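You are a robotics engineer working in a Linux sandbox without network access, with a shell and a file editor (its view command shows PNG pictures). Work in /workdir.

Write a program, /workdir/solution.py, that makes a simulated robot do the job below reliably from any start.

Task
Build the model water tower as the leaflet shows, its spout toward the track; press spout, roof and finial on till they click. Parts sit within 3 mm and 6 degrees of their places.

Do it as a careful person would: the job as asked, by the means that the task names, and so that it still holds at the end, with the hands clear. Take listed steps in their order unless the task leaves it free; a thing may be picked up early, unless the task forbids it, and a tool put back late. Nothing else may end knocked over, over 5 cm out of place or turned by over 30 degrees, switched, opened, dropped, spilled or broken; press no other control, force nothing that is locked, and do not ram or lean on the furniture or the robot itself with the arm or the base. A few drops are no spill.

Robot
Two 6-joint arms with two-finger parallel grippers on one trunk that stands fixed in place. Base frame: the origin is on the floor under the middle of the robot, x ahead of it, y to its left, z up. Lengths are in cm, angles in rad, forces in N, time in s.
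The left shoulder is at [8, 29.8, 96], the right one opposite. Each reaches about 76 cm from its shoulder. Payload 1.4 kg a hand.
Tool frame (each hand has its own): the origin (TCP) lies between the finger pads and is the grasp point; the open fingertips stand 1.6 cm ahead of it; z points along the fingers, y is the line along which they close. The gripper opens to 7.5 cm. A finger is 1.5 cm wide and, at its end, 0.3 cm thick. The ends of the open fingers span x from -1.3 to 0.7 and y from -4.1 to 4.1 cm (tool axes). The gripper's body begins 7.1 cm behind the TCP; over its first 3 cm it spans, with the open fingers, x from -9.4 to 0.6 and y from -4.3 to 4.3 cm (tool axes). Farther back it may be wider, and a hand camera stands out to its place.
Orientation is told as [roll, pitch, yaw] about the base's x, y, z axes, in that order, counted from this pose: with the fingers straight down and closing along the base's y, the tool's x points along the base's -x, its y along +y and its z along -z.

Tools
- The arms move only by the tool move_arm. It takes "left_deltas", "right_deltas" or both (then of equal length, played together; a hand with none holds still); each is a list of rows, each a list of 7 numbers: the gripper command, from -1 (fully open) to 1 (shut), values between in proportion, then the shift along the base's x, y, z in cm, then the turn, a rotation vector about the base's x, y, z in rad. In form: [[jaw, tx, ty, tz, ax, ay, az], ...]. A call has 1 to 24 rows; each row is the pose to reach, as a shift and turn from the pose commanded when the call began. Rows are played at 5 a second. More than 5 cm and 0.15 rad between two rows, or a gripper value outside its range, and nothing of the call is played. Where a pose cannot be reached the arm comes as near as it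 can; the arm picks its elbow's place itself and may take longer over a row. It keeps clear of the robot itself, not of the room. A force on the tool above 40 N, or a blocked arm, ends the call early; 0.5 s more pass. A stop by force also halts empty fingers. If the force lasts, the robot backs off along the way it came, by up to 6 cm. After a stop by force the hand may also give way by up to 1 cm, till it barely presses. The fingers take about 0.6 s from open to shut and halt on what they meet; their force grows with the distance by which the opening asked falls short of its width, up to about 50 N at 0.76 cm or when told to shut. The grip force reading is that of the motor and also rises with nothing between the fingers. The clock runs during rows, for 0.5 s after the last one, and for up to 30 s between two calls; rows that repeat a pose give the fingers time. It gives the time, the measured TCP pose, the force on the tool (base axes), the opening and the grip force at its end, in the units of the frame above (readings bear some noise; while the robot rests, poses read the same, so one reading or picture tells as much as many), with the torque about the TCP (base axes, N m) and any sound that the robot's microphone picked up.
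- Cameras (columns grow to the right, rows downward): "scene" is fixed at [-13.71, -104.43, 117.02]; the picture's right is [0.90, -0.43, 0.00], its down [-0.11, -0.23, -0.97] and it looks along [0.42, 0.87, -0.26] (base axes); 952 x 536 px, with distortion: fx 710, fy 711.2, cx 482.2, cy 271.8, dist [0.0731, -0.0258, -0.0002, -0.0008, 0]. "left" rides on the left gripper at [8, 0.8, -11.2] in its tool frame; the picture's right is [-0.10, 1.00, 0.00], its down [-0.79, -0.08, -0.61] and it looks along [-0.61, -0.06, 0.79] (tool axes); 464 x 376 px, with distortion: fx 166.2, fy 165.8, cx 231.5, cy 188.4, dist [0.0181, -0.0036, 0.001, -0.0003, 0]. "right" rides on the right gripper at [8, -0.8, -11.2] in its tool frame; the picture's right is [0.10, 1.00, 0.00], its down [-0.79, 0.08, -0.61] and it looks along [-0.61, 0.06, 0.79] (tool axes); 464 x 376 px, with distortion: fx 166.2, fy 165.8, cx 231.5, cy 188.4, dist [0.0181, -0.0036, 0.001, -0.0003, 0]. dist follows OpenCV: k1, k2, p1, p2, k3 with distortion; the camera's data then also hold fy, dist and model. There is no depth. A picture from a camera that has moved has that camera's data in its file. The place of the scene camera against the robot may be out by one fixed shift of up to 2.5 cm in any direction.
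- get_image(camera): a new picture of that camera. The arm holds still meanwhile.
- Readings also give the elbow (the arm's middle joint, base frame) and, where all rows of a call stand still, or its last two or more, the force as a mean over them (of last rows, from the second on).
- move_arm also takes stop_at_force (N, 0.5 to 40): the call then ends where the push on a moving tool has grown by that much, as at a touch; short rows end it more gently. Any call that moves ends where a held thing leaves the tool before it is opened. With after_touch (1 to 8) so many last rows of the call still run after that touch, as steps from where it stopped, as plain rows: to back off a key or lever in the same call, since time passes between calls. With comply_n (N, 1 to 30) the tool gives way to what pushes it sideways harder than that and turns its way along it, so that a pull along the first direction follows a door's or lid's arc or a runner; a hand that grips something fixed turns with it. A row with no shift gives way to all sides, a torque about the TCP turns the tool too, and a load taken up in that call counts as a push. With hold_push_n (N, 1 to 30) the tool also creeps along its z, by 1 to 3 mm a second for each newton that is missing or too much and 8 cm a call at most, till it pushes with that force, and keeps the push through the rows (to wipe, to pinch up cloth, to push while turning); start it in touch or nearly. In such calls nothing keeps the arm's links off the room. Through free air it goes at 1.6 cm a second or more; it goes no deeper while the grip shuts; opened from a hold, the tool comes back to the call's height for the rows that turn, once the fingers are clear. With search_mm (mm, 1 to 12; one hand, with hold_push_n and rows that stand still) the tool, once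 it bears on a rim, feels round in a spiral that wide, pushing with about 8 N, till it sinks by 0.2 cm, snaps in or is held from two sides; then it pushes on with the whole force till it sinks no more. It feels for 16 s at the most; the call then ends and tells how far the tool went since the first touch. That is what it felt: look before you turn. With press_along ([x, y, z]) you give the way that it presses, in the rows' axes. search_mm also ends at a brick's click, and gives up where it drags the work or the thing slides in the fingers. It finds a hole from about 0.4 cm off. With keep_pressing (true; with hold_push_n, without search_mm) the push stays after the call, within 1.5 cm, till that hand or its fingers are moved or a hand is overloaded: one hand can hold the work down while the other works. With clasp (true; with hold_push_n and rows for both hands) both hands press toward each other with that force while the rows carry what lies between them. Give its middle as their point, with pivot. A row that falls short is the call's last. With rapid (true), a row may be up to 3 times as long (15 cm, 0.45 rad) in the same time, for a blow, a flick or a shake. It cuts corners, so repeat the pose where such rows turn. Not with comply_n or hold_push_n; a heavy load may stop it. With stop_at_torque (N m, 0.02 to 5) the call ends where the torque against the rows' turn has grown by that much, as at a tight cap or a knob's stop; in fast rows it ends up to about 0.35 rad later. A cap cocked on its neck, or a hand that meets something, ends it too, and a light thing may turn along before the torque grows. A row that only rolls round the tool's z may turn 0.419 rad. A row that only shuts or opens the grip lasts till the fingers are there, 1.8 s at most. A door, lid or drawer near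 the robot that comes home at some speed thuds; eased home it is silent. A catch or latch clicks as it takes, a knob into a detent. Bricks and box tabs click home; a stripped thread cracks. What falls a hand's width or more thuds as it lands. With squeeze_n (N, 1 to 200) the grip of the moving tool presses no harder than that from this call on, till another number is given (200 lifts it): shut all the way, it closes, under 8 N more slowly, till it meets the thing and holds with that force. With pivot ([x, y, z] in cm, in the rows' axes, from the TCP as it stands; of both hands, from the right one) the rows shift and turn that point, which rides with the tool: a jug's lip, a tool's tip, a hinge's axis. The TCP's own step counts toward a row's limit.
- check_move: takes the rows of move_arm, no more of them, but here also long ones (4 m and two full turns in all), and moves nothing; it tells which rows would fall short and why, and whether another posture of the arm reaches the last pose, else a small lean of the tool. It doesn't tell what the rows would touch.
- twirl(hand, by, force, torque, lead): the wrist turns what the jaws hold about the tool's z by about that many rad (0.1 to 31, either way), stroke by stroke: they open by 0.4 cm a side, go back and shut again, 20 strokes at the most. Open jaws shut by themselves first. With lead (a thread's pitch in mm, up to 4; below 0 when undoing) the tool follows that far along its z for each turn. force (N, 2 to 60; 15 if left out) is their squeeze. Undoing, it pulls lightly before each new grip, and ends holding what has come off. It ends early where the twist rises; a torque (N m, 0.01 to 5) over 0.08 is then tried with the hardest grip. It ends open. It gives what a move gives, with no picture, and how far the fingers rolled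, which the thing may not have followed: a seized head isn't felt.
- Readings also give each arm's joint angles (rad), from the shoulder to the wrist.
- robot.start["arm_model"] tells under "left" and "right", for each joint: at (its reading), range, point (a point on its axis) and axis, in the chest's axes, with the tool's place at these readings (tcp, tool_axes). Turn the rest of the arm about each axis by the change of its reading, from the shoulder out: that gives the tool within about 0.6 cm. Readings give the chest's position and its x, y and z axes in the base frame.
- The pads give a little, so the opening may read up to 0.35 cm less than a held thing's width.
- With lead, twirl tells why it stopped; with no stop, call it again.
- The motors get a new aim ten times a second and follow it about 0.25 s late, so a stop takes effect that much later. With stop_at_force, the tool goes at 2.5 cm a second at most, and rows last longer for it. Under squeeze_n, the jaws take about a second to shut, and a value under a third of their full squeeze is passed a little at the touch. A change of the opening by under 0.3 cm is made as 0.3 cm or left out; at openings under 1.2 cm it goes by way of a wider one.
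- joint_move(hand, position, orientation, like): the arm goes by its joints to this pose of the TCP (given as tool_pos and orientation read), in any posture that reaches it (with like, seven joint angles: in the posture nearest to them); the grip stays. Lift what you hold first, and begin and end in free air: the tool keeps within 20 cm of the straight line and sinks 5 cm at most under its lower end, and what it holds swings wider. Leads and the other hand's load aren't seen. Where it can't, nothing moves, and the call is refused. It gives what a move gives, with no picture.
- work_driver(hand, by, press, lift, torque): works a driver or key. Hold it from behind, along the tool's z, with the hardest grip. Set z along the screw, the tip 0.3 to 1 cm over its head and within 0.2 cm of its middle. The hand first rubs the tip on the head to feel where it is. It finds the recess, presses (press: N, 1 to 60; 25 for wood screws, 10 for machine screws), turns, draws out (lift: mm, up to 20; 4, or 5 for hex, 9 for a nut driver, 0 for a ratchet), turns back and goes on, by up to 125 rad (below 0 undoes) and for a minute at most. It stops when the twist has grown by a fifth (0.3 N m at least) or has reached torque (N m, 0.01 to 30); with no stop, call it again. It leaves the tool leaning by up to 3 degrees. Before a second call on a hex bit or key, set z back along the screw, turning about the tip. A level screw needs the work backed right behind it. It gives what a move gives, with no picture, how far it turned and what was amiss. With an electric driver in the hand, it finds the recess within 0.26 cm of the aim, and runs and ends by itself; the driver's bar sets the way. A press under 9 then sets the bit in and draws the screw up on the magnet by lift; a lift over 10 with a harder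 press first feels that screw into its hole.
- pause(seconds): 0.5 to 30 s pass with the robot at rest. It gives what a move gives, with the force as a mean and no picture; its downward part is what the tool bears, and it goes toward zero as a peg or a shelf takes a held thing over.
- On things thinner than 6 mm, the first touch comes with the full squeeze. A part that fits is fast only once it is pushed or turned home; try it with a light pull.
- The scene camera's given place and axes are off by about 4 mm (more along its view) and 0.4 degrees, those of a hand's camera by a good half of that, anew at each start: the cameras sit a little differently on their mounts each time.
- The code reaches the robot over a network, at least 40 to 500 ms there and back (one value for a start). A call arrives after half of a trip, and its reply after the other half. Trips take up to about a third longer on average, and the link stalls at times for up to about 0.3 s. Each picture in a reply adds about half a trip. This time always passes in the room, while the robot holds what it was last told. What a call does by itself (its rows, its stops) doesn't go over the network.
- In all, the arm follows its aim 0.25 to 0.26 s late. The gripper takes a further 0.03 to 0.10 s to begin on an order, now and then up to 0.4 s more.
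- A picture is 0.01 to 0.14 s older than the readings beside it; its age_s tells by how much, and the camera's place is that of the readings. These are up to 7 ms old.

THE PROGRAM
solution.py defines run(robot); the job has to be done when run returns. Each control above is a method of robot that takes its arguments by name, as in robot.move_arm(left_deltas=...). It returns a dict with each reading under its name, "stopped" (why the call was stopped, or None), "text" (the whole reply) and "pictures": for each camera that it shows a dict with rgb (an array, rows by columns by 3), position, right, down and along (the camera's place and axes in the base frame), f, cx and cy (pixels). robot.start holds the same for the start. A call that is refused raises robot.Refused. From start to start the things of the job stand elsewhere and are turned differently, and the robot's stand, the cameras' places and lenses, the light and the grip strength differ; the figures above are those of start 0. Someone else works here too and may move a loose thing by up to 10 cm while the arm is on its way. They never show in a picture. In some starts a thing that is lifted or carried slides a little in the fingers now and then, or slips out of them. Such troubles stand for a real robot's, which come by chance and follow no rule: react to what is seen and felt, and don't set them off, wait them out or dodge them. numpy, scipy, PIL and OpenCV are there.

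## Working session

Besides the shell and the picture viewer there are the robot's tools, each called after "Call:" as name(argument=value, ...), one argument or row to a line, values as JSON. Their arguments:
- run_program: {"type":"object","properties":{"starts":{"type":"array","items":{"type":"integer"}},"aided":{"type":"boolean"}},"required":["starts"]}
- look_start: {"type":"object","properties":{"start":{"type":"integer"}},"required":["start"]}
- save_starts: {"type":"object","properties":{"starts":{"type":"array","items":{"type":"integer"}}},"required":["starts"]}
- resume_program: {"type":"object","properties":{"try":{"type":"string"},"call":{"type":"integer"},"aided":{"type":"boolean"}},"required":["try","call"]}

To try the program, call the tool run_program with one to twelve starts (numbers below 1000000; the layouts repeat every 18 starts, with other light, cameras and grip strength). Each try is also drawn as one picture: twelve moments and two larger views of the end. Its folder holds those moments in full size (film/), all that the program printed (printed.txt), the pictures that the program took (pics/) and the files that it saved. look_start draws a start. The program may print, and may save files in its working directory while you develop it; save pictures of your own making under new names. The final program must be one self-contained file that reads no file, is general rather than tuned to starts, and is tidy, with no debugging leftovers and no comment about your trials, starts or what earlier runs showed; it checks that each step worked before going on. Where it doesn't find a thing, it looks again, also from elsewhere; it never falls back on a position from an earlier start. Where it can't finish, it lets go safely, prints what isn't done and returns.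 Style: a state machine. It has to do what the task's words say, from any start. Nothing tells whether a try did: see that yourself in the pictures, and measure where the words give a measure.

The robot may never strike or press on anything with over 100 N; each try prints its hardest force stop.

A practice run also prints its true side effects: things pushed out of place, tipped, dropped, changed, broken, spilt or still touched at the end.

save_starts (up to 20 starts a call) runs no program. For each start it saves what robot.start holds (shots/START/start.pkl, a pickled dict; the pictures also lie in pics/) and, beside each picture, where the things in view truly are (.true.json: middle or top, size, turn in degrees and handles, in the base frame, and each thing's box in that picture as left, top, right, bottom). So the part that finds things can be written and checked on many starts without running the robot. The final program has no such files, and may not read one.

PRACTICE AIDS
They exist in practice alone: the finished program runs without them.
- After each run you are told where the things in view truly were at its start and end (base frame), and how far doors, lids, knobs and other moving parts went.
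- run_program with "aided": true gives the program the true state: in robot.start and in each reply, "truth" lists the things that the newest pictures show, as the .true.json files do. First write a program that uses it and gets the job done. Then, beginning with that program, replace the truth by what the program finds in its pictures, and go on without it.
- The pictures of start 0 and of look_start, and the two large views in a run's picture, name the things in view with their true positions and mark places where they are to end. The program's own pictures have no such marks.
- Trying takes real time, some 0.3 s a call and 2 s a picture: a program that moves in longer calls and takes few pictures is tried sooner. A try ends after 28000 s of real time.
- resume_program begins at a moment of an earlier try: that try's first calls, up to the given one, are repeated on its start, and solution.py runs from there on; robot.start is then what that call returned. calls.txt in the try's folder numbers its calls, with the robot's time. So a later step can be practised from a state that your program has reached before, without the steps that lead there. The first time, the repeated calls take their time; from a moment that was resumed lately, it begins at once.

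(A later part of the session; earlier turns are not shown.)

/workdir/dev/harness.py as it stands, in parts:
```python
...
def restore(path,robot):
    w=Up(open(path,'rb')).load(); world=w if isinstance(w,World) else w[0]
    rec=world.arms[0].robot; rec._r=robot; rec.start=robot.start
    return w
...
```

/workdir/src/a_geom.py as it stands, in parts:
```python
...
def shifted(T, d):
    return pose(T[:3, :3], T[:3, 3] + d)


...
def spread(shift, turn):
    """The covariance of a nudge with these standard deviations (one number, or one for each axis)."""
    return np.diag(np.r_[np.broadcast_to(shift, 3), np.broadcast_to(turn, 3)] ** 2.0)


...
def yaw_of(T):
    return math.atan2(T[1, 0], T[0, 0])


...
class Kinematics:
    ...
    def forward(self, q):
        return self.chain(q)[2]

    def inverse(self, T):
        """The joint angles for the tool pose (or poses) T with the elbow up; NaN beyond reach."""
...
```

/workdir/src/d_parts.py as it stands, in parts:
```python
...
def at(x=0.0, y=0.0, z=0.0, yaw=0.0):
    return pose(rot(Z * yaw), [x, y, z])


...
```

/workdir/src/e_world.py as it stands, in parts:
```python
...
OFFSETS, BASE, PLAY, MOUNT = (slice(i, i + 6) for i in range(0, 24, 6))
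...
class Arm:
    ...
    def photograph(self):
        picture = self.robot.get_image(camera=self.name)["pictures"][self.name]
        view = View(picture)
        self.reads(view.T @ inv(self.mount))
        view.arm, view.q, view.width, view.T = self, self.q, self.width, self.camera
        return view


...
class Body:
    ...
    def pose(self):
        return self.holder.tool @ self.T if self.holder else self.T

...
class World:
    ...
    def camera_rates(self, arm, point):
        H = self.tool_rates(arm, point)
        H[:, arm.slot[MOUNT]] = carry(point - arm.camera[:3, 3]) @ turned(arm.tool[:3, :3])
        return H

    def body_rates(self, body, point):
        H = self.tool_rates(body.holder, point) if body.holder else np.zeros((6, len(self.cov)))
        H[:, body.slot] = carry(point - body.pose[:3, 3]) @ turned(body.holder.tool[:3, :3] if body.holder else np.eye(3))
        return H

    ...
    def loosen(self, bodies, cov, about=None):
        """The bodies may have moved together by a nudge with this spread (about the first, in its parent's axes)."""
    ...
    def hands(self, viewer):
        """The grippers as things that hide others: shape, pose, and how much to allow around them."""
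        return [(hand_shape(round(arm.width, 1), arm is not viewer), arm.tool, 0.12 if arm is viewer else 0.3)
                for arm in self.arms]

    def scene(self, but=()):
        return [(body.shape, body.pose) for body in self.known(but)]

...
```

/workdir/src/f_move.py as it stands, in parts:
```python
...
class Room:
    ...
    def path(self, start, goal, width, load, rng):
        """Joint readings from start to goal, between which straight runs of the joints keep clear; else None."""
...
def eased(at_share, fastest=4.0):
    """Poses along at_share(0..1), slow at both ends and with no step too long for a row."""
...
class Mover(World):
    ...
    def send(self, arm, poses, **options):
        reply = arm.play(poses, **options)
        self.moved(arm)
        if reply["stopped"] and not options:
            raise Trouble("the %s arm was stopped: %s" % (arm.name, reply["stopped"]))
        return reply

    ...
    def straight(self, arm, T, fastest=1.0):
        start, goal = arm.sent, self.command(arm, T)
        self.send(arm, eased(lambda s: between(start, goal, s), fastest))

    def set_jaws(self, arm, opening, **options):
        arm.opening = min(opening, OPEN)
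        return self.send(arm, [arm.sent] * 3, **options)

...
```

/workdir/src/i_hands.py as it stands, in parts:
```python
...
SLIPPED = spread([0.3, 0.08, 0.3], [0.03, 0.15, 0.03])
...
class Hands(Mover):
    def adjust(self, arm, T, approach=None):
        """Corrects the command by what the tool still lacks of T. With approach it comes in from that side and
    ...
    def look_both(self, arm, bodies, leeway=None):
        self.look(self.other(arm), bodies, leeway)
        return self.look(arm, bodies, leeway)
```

View /workdir/m.png

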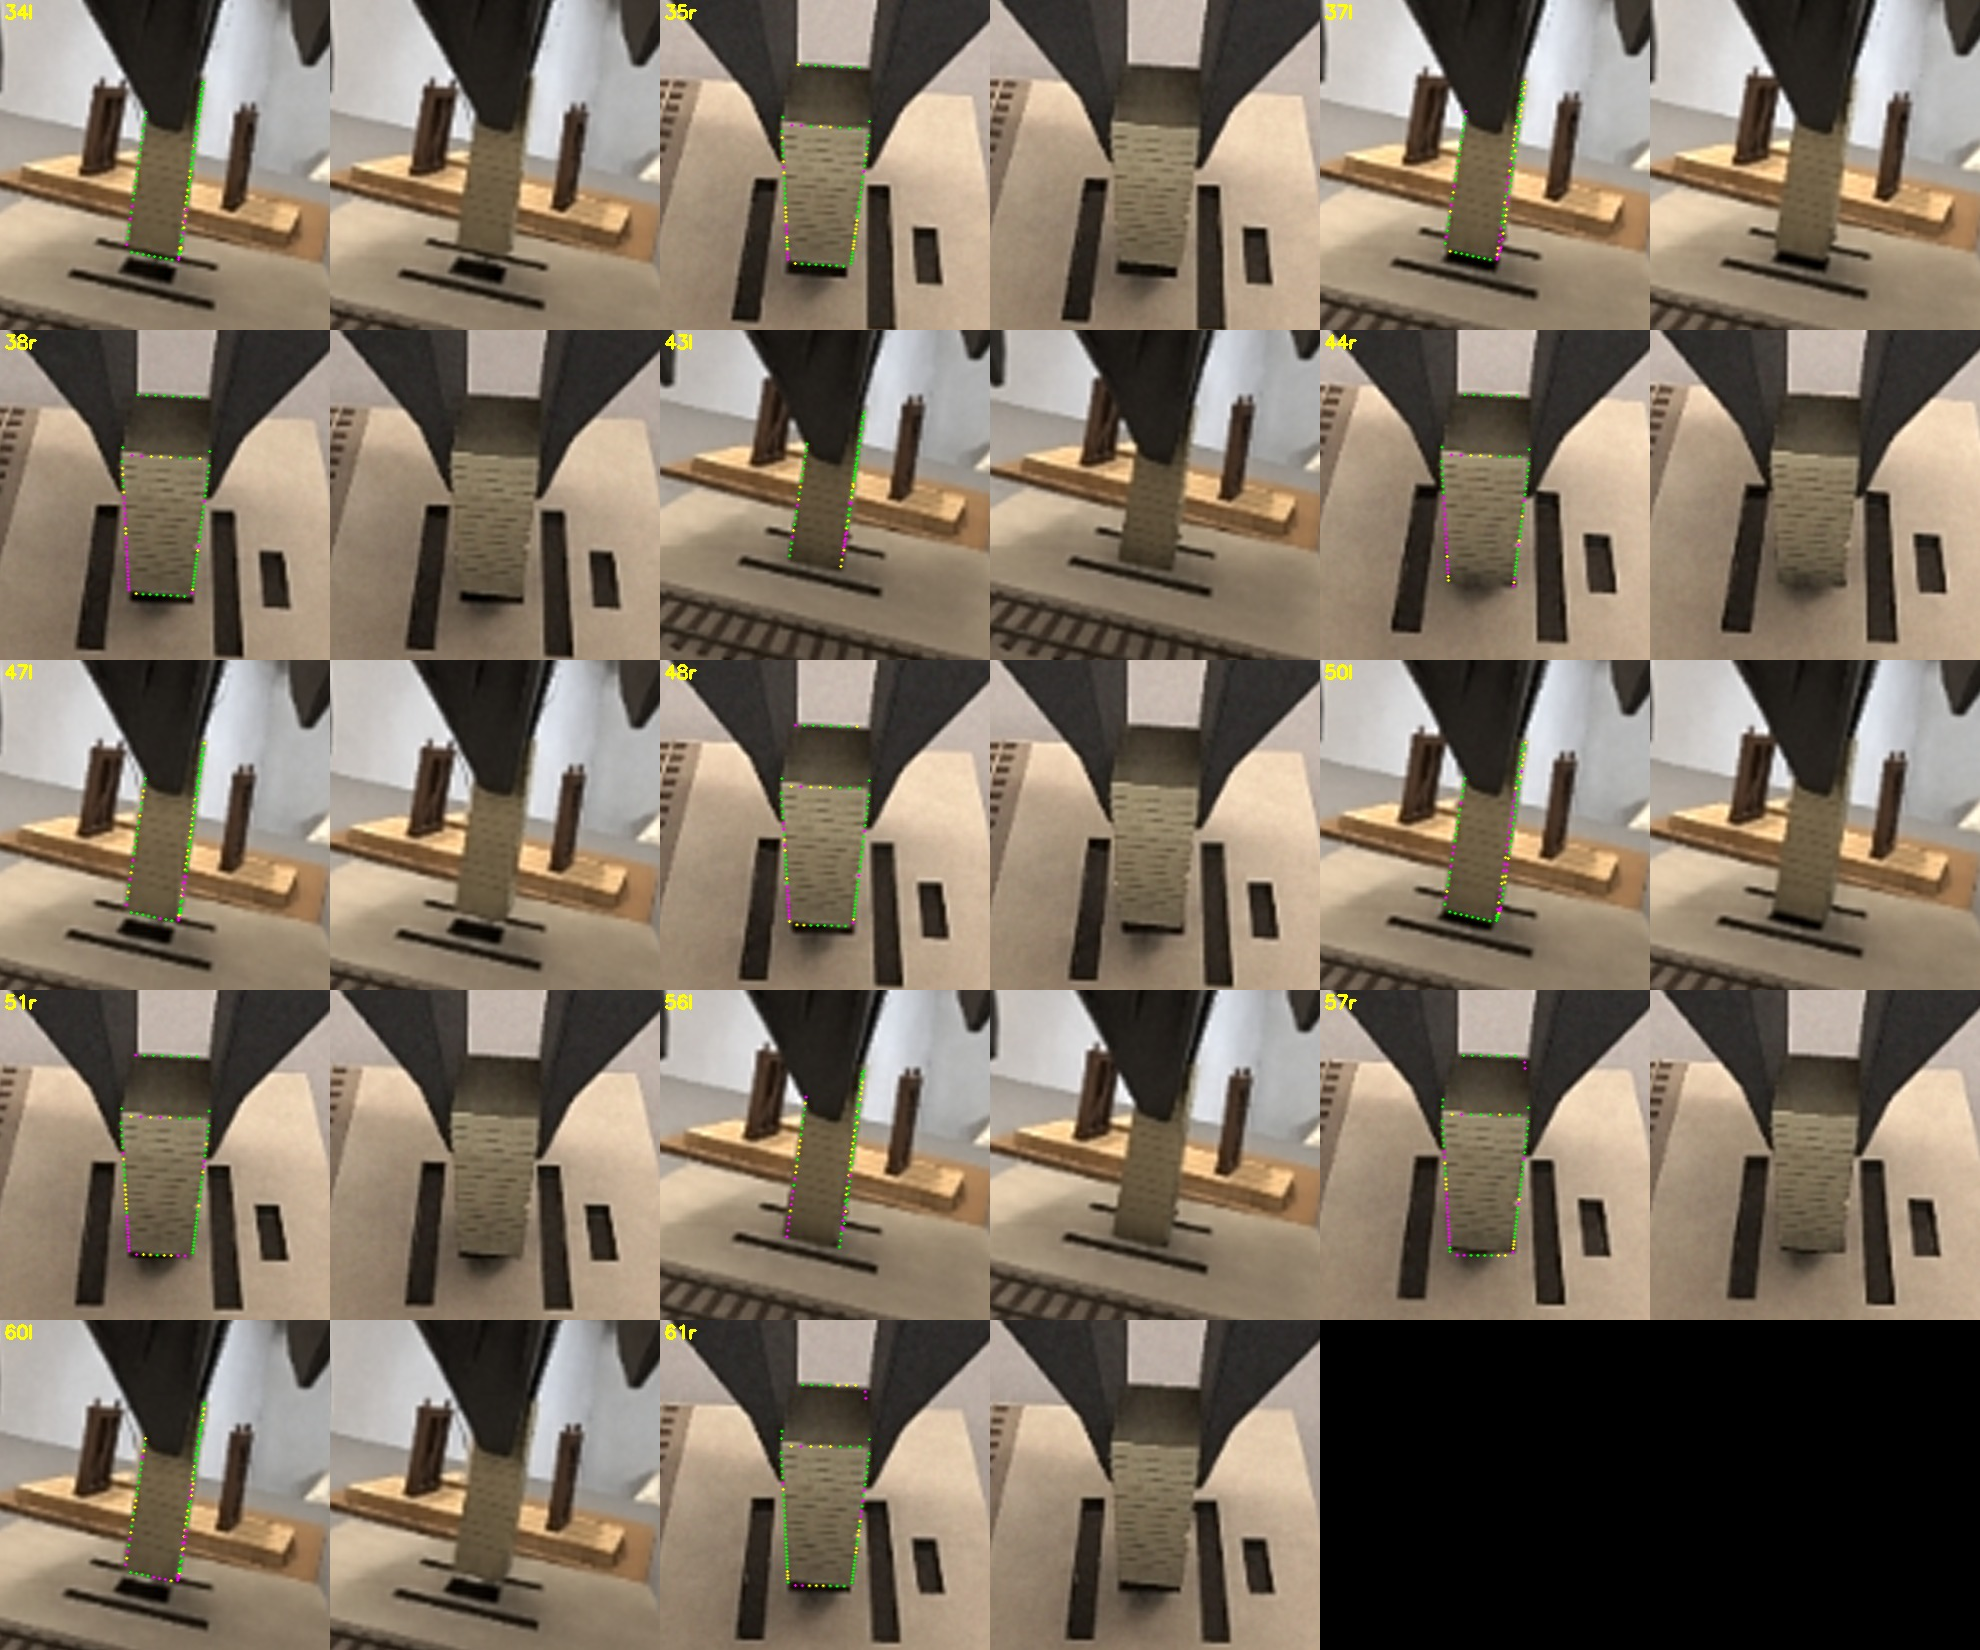

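```bash
cd /workdir; cat > solution.py <<'E'
import sys; sys.path.insert(0,'/workdir/dev')
from harness import *
def run(robot):
    w,r=restore('/workdir/runs/007_start4/ck0031.pkl',robot); rec=w.arms[0].robot
    F=w.bodies[0]; b=w.bodies[4]; arm=r[0].arm
    w.set_jaws(arm,0,squeeze_n=200); print(arm.width)
    tw=r[1].twin@inv(r[0].twin)
    tool=lambda h,dx=0,dy=0: F.pose@at(dx,dy,h)@tw@inv(b.T)
    rel=lambda: gap(np.eye(4),inv(F.pose)@b.pose@inv(tw))
    w.straight(arm,tool(0.8)); w.look_both(arm,[b],SLIPPED)
    for over in (0.12,0.25):
      for dx,dy in ((0.1,0),(0,0.1),(-.1,-.1),(.2,0),(0,-.2),(-.15,.15),(0.3,0)):
        w.straight(arm,tool(0.4,dx,dy)); w.look_both(arm,[b],SLIPPED)
        w.adjust(arm,tool(0.3,dx,dy),Z*.4); w.look_both(arm,[b],SLIPPED)
        e=rel(); print('TRY',over,dx,dy,e,'F',F.T[:3,3],yaw_of(F.T))
        s0=shifted(arm.sent,-Z*(e[2]+over+.08)); z0=arm.read[2,3]-e[2]
        w.send(arm,[s0,s0]); print('   down: sunk %.2f'%(z0-arm.read[2,3]),arm.force)
        for R in (0.1,0.17,0.24,0.31,0.4):
            a=np.arange(1,11)*2*np.pi/8
            w.send(arm,[shifted(s0,R*np.array([np.cos(t),np.sin(t),0])) for t in a]+[s0])
            print('   R',R,'sunk %.2f'%(z0-arm.read[2,3]),arm.force,gap(arm.sent,arm.read)[:3])
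            if gap(arm.sent,arm.read)[2]<0.09: break
        w.send(arm,[shifted(s0,-Z*.2),shifted(s0,-Z*.4)]); print('   push: sunk %.2f'%(z0-arm.read[2,3]),arm.force)
        w.loosen([b],spread(.05,.02)); w.look_both(arm,[b],SLIPPED); print('  ->',rel())
        s=arm.sent; w.send(arm,eased(lambda u: shifted(s,Z*u*(z0+.6-s[2,3])),.5)); w.loosen([b],spread(.05,.02))
E
```

```text
(no output)
```

Call:
resume_program(
  try="007_start4",
  call=31,
  aided=true,
)

```text
start 4: the program ran to its end; ended at 401 s after 228 calls; force stops 0; side effects: tower frost is still touched; picture: runs/009_start4/film.png
truly, at the start (base frame, cm): water tower footing middle [31.5, -9.4, 73.0], turned -167.0 degrees; frost casing middle [43.3, -34.7, 76.1], turned -96.0 degrees; trestle bent middle [32.4, -28.9, 76.6], turned -88.0 degrees; trestle bent middle [42.4, -28.4, 76.6], turned -88.0 degrees; tank platform middle [41.0, 25.0, 73.7], turned -25.0 degrees; water tank middle [49.3, 25.1, 74.8], turned 83.0 degrees; tower ladder middle [42.8, -38.4, 79.2], turned -88.0 degrees; water spout middle [47.2, 15.8, 73.2], turned -86.0 degrees; tank roof middle [30.8, 4.9, 74.2], turned 4.0 degrees; roof finial middle [31.7, 24.3, 73.2], turned 54.0 degrees; tank parts rack middle [41.2, 13.8, 72.8], turned -98.0 degrees; trestle parts rack middle [37.6, -33.1, 72.8], turned -88.0 degrees; water tower leaflet middle [69.0, -7.2, 85.3], turned -86.0 degrees
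truly, at the end (base frame, cm): water tower footing middle [31.4, -9.4, 73.0], turned -168.0 degrees; frost casing middle [31.4, -11.2, 77.8], turned -173.0 degrees; trestle bent middle [32.4, -28.9, 76.6], turned -88.0 degrees; trestle bent middle [42.4, -28.4, 76.6], turned -88.0 degrees; tank platform middle [41.0, 25.0, 73.7], turned -25.0 degrees; water tank middle [49.3, 25.1, 74.8], turned 83.0 degrees; tower ladder middle [42.8, -38.4, 79.2], turned -88.0 degrees; water spout middle [47.2, 15.8, 73.2], turned -86.0 degrees; tank roof middle [30.8, 4.9, 74.2], turned 4.0 degrees; roof finial middle [31.7, 24.3, 73.2], turned 54.0 degrees; tank parts rack middle [41.2, 13.8, 72.8], turned -98.0 degrees; trestle parts rack middle [37.6, -33.1, 72.8], turned -88.0 degrees; water tower leaflet middle [69.0, -7.2, 85.3], turned -86.0 degrees
.54 n63 s3]
   #210 look r frost casing[ok m0.52 n56 s2]
  -> [ 0.331 -0.05  -0.009  0.004 -0.007  0.017]
   #213 look l frost casing[ok m0.56 n53 s2]
   #214 look r frost casing[ok m0.52 n56 s6]
   #216 look l frost casing[ok m0.56 n54 s1]
   #217 look r frost casing[ok m0.60 n56 s3]
TRY 0.25 0 -0.2 [-0.034 -0.188  0.396 -0.003  0.006 -0.019] F [ 31.799 -11.153  74.007] -2.929192055578016
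   down: sunk 0.03 [-1.9 -1.7 10.3]
   R 0.1 sunk 0.03 [ 0.4  0.8 11.8] [-0.063 -0.03   0.403]
   R 0.17 sunk 0.02 [ 1.4 -0.5 12.8] [-0.083  0.     0.413]
   R 0.24 sunk -0.00 [ 2.1  0.5 11.1] [-0.033 -0.03   0.433]
   R 0.31 sunk 0.01 [ 2.   1.1 11.5] [-0.063 -0.01   0.423]
   R 0.4 sunk 0.01 [ 2.   0.6 11.3] [-0.053 -0.01   0.423]
   push: sunk 0.11 [ 1.3 -0.3 22.2]
   #225 look l frost casing[ok m0.54 n54 s4]
   #226 look r frost casing[ok m0.61 n55 s6]
  -> [-0.038 -0.303 -0.146 -0.012 -0.016 -0.008]
   #229 look l frost casing[ok m0.57 n52 s1]
   #230 look r frost casing[ok m0.63 n56 s8]
   #232 look l frost casing[ok m0.54 n63 s3]
   #233 look r frost casing[ok m0.60 n55 s3]
TRY 0.25 -0.15 0.15 [-0.323  0.234  0.443  0.004  0.017  0.015] F [ 31.798 -11.149  74.006] -2.9297006923061493
   down: sunk 0.03 [ 0.8  2.6 10.6]
   R 0.1 sunk 0.04 [ 0.7  1.4 13.8] [-0.024 -0.055  0.364]
   R 0.17 sunk 0.03 [ 1.1 -0.2 11.3] [-0.054 -0.015  0.374]
   R 0.24 sunk 0.03 [ 1.7  1.1 11.9] [-0.044 -0.055  0.374]
   R 0.31 sunk 0.03 [ 1.8  0.6 12.3] [-0.044 -0.055  0.374]
   R 0.4 sunk 0.03 [ 1.1  1.6 12.5] [-0.054 -0.045  0.374]
   push: sunk 0.13 [ 0.8  0.6 21.1]
   #241 look l frost casing[ok m0.55 n65 s1]
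   #242 look r frost casing[ok m0.57 n54 s4]
  -> [-0.226  0.234 -0.042  0.007  0.011  0.034]
   #245 look l frost casing[ok m0.56 n64 s2]
   #246 look r frost casing[ok m0.53 n56 s4]
   #248 look l frost casing[ok m0.52 n64 s1]
   #249 look r frost casing[ok m0.53 n58 s1]
TRY 0.25 0.3 0 [ 0.341 -0.083  0.433  0.004  0.002 -0.003] F [ 31.796 -11.145  74.005] -2.9301302565632863
   down: sunk 0.03 [-2.4 -1.6 11.7]
   R 0.1 sunk 0.03 [ 1.3  0.2 13.3] [-0.079  0.002  0.374]
   R 0.17 sunk 0.03 [ 2.3  0.6 11.7] [-0.079  0.042  0.374]
   R 0.24 sunk 0.03 [ 1.9  0.7 11.9] [-0.089  0.012  0.374]
   R 0.31 sunk 0.03 [ 1.7  1.1 12.9] [-0.089  0.012  0.374]
   R 0.4 sunk 0.03 [ 2.9  0.8 13.3] [-0.049  0.002  0.374]
   push: sunk 0.09 [ 1.8  0.2 19. ]
   #257 look l frost casing[ok m0.49 n67 s2]
   #258 look r frost casing[ok m0.48 n56 s3]
  -> [ 0.354 -0.145  0.009  0.    -0.003  0.   ]
```

```bash
cd /workdir; grep -v 'look ' runs/009_start4/printed.txt
```

```text
1.9
TRY 0.12 0.1 0 [-0.014 -0.127  0.412  0.005  0.001 -0.004] F [ 31.874 -11.157  74.006] -2.9213466203603153
   down: sunk 0.04 [-0.4 -1.2  4.3]
   R 0.1 sunk 0.08 [-0.3  0.   5.4] [ 0.032 -0.006  0.193]
   R 0.17 sunk 0.07 [2.8 1.5 5.2] [ 0.032 -0.016  0.203]
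   R 0.24 sunk 0.08 [2.7 0.9 6. ] [0.002 0.014 0.193]
   R 0.31 sunk 0.08 [2.6 0.5 6. ] [-0.008  0.024  0.193]
   R 0.4 sunk 0.08 [1.7 1.7 6.6] [ 0.042 -0.016  0.193]
   push: sunk 0.16 [ 2.3  1.1 12.6]
  -> [ 0.013 -0.018 -0.069  0.005 -0.012  0.017]
TRY 0.12 0 0.1 [-0.101  0.11   0.404  0.001  0.003 -0.015] F [ 31.853 -11.162  74.015] -2.9230541973371196
   down: sunk -0.02 [-1.8 -0.6  7.1]
   R 0.1 sunk -0.02 [2.  1.4 9.1] [-0.084 -0.036  0.3  ]
   R 0.17 sunk -0.02 [0.6 1.6 8.6] [-0.064 -0.036  0.3  ]
   R 0.24 sunk -0.03 [2.  0.6 8.4] [-0.084 -0.046  0.31 ]
   R 0.31 sunk -0.02 [1.7 0.6 8.5] [-0.074 -0.046  0.3  ]
   R 0.4 sunk -0.04 [1.6 0.5 9.5] [-0.114 -0.006  0.32 ]
   push: sunk 0.07 [-0.2  0.4 18.4]
  -> [-0.088  0.138 -0.026  0.006 -0.001 -0.021]
TRY 0.12 -0.1 -0.1 [-0.123 -0.306  0.33  -0.008 -0.002  0.01 ] F [ 31.838 -11.167  74.014] -2.9244100414675422
   down: sunk -0.05 [0.6 1.1 7.6]
   R 0.1 sunk -0.07 [1.3 1.3 6. ] [0.037 0.011 0.294]
   R 0.17 sunk -0.06 [0.6 1.2 6.9] [-0.003  0.061  0.284]
   R 0.24 sunk -0.05 [1.2 1.1 8. ] [0.007 0.081 0.274]
   R 0.31 sunk -0.05 [1.2 0.9 8.9] [0.017 0.031 0.274]
   R 0.4 sunk -0.04 [2.1 2.3 9.5] [0.017 0.051 0.264]
   push: sunk 0.04 [ 1.1  0.4 16.1]
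  -> [ 0.016 -0.399 -0.119 -0.013 -0.028  0.038]
TRY 0.12 0.2 0 [ 0.023 -0.031  0.486  0.008  0.044 -0.03 ] F [ 31.827 -11.168  74.013] -2.9252323052652542
   down: sunk 0.04 [-1.1 -1.5  6.9]
   R 0.1 sunk 0.04 [0.3 0.6 7.8] [0.029 0.03  0.227]
   R 0.17 sunk 0.05 [ 2.2  1.7 10.5] [-0.011  0.05   0.217]
   R 0.24 sunk 0.03 [2.3 0.8 6.6] [-0.001  0.06   0.237]
   R 0.31 sunk 0.03 [2.4 2.2 8.6] [ 0.049 -0.02   0.237]
   R 0.4 sunk 0.03 [2.7 1.1 9.5] [ 0.039 -0.01   0.237]
   push: sunk 0.11 [-0.3  0.3 14.7]
  -> [ 0.041 -0.011 -0.114  0.009  0.017 -0.023]
TRY 0.12 0 -0.2 [-0.011 -0.226  0.322  0.002  0.007 -0.011] F [ 31.821 -11.169  74.013] -2.9259055066590642
   down: sunk -0.01 [-0.4  0.4  8. ]
   R 0.1 sunk 0.01 [0.4 0.2 8. ] [-0.042  0.026  0.217]
   R 0.17 sunk 0.01 [1.7 1.3 8.3] [-0.052  0.036  0.217]
   R 0.24 sunk -0.00 [1.9 1.4 8.1] [-0.042  0.006  0.227]
   R 0.31 sunk -0.00 [1.1 1.4 8.5] [-0.052  0.016  0.227]
   R 0.4 sunk -0.00 [2.1 1.1 9.4] [-0.032 -0.014  0.227]
   push: sunk 0.07 [ 0.6 -0.7 16.1]
  -> [ 0.086 -0.363 -0.099 -0.012 -0.012 -0.008]
TRY 0.12 -0.15 0.15 [-0.136  0.324  0.41   0.006  0.001  0.011] F [ 31.816 -11.168  74.011] -2.926457862630174
   down: sunk -0.02 [-1.2  0.2  7. ]
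   R 0.1 sunk -0.03 [-0.2 -0.2  6.5] [-0.017 -0.001  0.272]
   R 0.17 sunk -0.01 [2.  0.3 8.1] [-0.017 -0.031  0.252]
   R 0.24 sunk 0.00 [1.7 1.7 7.1] [-0.067  0.009  0.242]
   R 0.31 sunk 0.01 [1.5 1.6 8.4] [-0.027 -0.031  0.232]
   R 0.4 sunk 0.00 [2.4 0.8 8.4] [-0.017 -0.031  0.242]
   push: sunk 0.07 [ 1.3  1.1 16.9]
  -> [-0.273  0.279 -0.057  0.005  0.011  0.027]
TRY 0.12 0.3 0 [ 0.357 -0.222  0.46  -0.001  0.004 -0.002] F [ 31.813 -11.167  74.01 ] -2.926903216492939
   down: sunk -0.02 [-0.5 -0.3  8.5]
   R 0.1 sunk -0.02 [1.  0.3 8.6] [-0.057 -0.002  0.268]
   R 0.17 sunk -0.02 [1.8 0.2 9.3] [-0.077  0.008  0.268]
   R 0.24 sunk -0.02 [2.7 1.1 8.1] [-0.067 -0.012  0.268]
   R 0.31 sunk -0.03 [1.9 0.7 8.8] [-0.067 -0.022  0.278]
   R 0.4 sunk -0.03 [2.9 1.8 9. ] [-0.027 -0.032  0.278]
   push: sunk 0.06 [ 0.6 -0.5 18.4]
  -> [ 0.355 -0.295  0.052 -0.007 -0.001  0.004]
TRY 0.25 0.1 0 [ 0.056  0.113  0.393  0.002 -0.    -0.009] F [ 31.811 -11.166  74.011] -2.92728403178089
   down: sunk 0.02 [-2.2 -0.6 11.7]
   R 0.1 sunk 0.02 [ 1.5  1.5 11. ] [-0.082 -0.024  0.374]
   R 0.17 sunk 0.01 [ 1.  -0.4 10.8] [-0.082 -0.014  0.384]
   R 0.24 sunk 0.01 [ 1.4  0.5 11.9] [-0.082 -0.014  0.384]
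   R 0.31 sunk 0.01 [ 2.   1.  11.6] [-0.062 -0.024  0.384]
   R 0.4 sunk 0.01 [ 1.7  1.3 11.6] [-0.052 -0.024  0.384]
   push: sunk 0.06 [ 1.8  1.7 20.3]
  -> [ 0.1    0.107 -0.078  0.002 -0.015 -0.01 ]
TRY 0.25 0 0.1 [-0.064 -0.007  0.405  0.001  0.012  0.005] F [ 31.807 -11.163  74.01 ] -2.9276952918667103
   down: sunk 0.06 [-1.1 -0.1  9.8]
   R 0.1 sunk 0.06 [0.2 0.6 8.9] [-0.057 -0.046  0.333]
   R 0.17 sunk 0.08 [ 2.4  1.2 12.4] [-0.067 -0.036  0.313]
   R 0.24 sunk 0.06 [0.4 0.  9.8] [-0.057 -0.016  0.333]
   R 0.31 sunk 0.06 [0.5 0.2 8.8] [-0.047 -0.006  0.333]
   R 0.4 sunk 0.08 [ 1.   1.3 12.4] [-0.037  0.004  0.313]
   push: sunk 0.16 [-0.9 -1.  20.6]
  -> [-0.205 -0.11  -0.043 -0.005  0.025  0.018]
TRY 0.25 -0.1 -0.1 [-0.132 -0.013  0.276  0.005  0.005 -0.011] F [ 31.804 -11.161  74.009] -2.928133002812985
   down: sunk 0.00 [0.3 0.5 9.6]
   R 0.1 sunk 0.01 [ 0.4 -0.8  8.4] [-0.059  0.005  0.326]
   R 0.17 sunk 0.03 [ 1.8  0.4 12.2] [-0.039  0.005  0.306]
   R 0.24 sunk 0.03 [ 0.9  1.4 11.1] [ 0.011 -0.025  0.306]
   R 0.31 sunk 0.03 [ 1.4  0.1 11. ] [0.001 0.005 0.306]
   R 0.4 sunk 0.02 [ 1.4  1.9 10.9] [ 0.011 -0.015  0.316]
   push: sunk 0.09 [-0.3 -0.9 18.3]
  -> [-0.228 -0.122 -0.027 -0.005  0.011 -0.003]
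TRY 0.25 0.2 0 [ 0.303  0.029  0.344  0.005 -0.     0.001] F [ 31.802 -11.157  74.009] -2.928646138951336
   down: sunk 0.03 [ 0.7  0.5 11.4]
   R 0.1 sunk 0.04 [-0.5  0.3 10. ] [-0.083 -0.042  0.336]
   R 0.17 sunk 0.03 [ 2.7  0.8 10.7] [-0.103  0.028  0.346]
   R 0.24 sunk 0.02 [ 2.8  0.8 10.5] [-0.113  0.038  0.356]
   R 0.31 sunk 0.03 [-0.6 -0.5 11.5] [-0.123  0.008  0.346]
   R 0.4 sunk 0.02 [ 1.5  1.4 12.3] [-0.113  0.028  0.356]
   push: sunk 0.13 [-0.4 -0.5 19.1]
  -> [ 0.331 -0.05  -0.009  0.004 -0.007  0.017]
TRY 0.25 0 -0.2 [-0.034 -0.188  0.396 -0.003  0.006 -0.019] F [ 31.799 -11.153  74.007] -2.929192055578016
   down: sunk 0.03 [-1.9 -1.7 10.3]
   R 0.1 sunk 0.03 [ 0.4  0.8 11.8] [-0.063 -0.03   0.403]
   R 0.17 sunk 0.02 [ 1.4 -0.5 12.8] [-0.083  0.     0.413]
   R 0.24 sunk -0.00 [ 2.1  0.5 11.1] [-0.033 -0.03   0.433]
   R 0.31 sunk 0.01 [ 2.   1.1 11.5] [-0.063 -0.01   0.423]
   R 0.4 sunk 0.01 [ 2.   0.6 11.3] [-0.053 -0.01   0.423]
   push: sunk 0.11 [ 1.3 -0.3 22.2]
  -> [-0.038 -0.303 -0.146 -0.012 -0.016 -0.008]
TRY 0.25 -0.15 0.15 [-0.323  0.234  0.443  0.004  0.017  0.015] F [ 31.798 -11.149  74.006] -2.9297006923061493
   down: sunk 0.03 [ 0.8  2.6 10.6]
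   R 0.1 sunk 0.04 [ 0.7  1.4 13.8] [-0.024 -0.055  0.364]
   R 0.17 sunk 0.03 [ 1.1 -0.2 11.3] [-0.054 -0.015  0.374]
   R 0.24 sunk 0.03 [ 1.7  1.1 11.9] [-0.044 -0.055  0.374]
   R 0.31 sunk 0.03 [ 1.8  0.6 12.3] [-0.044 -0.055  0.374]
   R 0.4 sunk 0.03 [ 1.1  1.6 12.5] [-0.054 -0.045  0.374]
   push: sunk 0.13 [ 0.8  0.6 21.1]
  -> [-0.226  0.234 -0.042  0.007  0.011  0.034]
TRY 0.25 0.3 0 [ 0.341 -0.083  0.433  0.004  0.002 -0.003] F [ 31.796 -11.145  74.005] -2.9301302565632863
   down: sunk 0.03 [-2.4 -1.6 11.7]
   R 0.1 sunk 0.03 [ 1.3  0.2 13.3] [-0.079  0.002  0.374]
   R 0.17 sunk 0.03 [ 2.3  0.6 11.7] [-0.079  0.042  0.374]
   R 0.24 sunk 0.03 [ 1.9  0.7 11.9] [-0.089  0.012  0.374]
   R 0.31 sunk 0.03 [ 1.7  1.1 12.9] [-0.089  0.012  0.374]
   R 0.4 sunk 0.03 [ 2.9  0.8 13.3] [-0.049  0.002  0.374]
   push: sunk 0.09 [ 1.8  0.2 19. ]
  -> [ 0.354 -0.145  0.009  0.    -0.003  0.   ]
```

```bash
cd /workdir; cat > solution.py <<'E'
import sys; sys.path.insert(0,'/workdir/dev')
from harness import *
def run(robot):
    w,r=restore('/workdir/runs/007_start4/ck0031.pkl',robot); rec=w.arms[0].robot
    F=w.bodies[0]; b=w.bodies[4]; arm=r[0].arm
    q0=arm.kin.inverse(arm.sent); log=[]
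    def shot(tag,q):
        q1=arm.q.copy(); f=arm.force; raw={k:v for k,v in rec.last.items() if k.startswith('right')}
        v=arm.photograph(); 
        H=w.body_rates(F,F.T[:3,3])-w.camera_rates(arm,F.T[:3,3])
        fit=Fit(v,F.shape,F.T,spread(.3,.02),w.scene([F]),w.hands(arm),w.rng)
        log.append(dict(tag=tag,cmd=q.copy(),q1=q1,q=arm.q.copy(),T=fit.T,info=fit.info,F=F.T.copy(),H=H[:,arm.slot[PLAY]],f=f,raw=raw,m=fit.match))
    for j,st in ((0,.0015),(1,.0015),(2,.0015),(3,.003),(4,.003),(5,.005)):
        q=q0.copy()
        for k in (4,-1,-1,-1,-1,-1,-1,-1,-1,1,1,1,1,1,1,1,1,-4):
            q[j]+=k*st
            w.send(arm,[arm.kin.forward(q)]); shot(j,q)
        rec.pause(seconds=2); shot(j,q)
    pickle.dump(log,open('hyst.pkl','wb')); print(rec.last.keys(), rec.last['pictures']['right']['position'],rec.last['pictures']['right']['right'])
E
```

```text
(no output)
```

Call:
resume_program(
  try="007_start4",
  call=31,
  aided=true,
)

```text
start 4: the program ran to its end; ended at 226 s after 228 calls; force stops 0; side effects: tower frost is still touched; picture: runs/010_start4/film.png
truly, at the start (base frame, cm): water tower footing middle [31.5, -9.4, 73.0], turned -167.0 degrees; frost casing middle [43.3, -34.7, 76.1], turned -96.0 degrees; trestle bent middle [32.4, -28.9, 76.6], turned -88.0 degrees; trestle bent middle [42.4, -28.4, 76.6], turned -88.0 degrees; tank platform middle [41.0, 25.0, 73.7], turned -25.0 degrees; water tank middle [49.3, 25.1, 74.8], turned 83.0 degrees; tower ladder middle [42.8, -38.4, 79.2], turned -88.0 degrees; water spout middle [47.2, 15.8, 73.2], turned -86.0 degrees; tank roof middle [30.8, 4.9, 74.2], turned 4.0 degrees; roof finial middle [31.7, 24.3, 73.2], turned 54.0 degrees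; tank parts rack middle [41.2, 13.8, 72.8], turned -98.0 degrees; trestle parts rack middle [37.6, -33.1, 72.8], turned -88.0 degrees; water tower leaflet middle [69.0, -7.2, 85.3], turned -86.0 degrees
truly, at the end (base frame, cm): water tower footing middle [31.5, -9.4, 73.0], turned -167.0 degrees; frost casing middle [31.8, -11.3, 79.3], turned -168.0 degrees; trestle bent middle [32.4, -28.9, 76.6], turned -88.0 degrees; trestle bent middle [42.4, -28.4, 76.6], turned -88.0 degrees; tank platform middle [41.0, 25.0, 73.7], turned -25.0 degrees; water tank middle [49.3, 25.1, 74.8], turned 83.0 degrees; tower ladder middle [42.8, -38.4, 79.2], turned -88.0 degrees; water spout middle [47.2, 15.8, 73.2], turned -86.0 degrees; tank roof middle [30.8, 4.9, 74.2], turned 4.0 degrees; roof finial middle [31.7, 24.3, 73.2], turned 54.0 degrees; tank parts rack middle [41.2, 13.8, 72.8], turned -98.0 degrees; trestle parts rack middle [37.6, -33.1, 72.8], turned -88.0 degrees; water tower leaflet middle [69.0, -7.2, 85.3], turned -86.0 degrees
dict_keys(['stopped', 'text', 'taken', 'truth', 'pictures']) [ 23.34 -13.62  92.6 ] [-0.309  0.951 -0.013]
```

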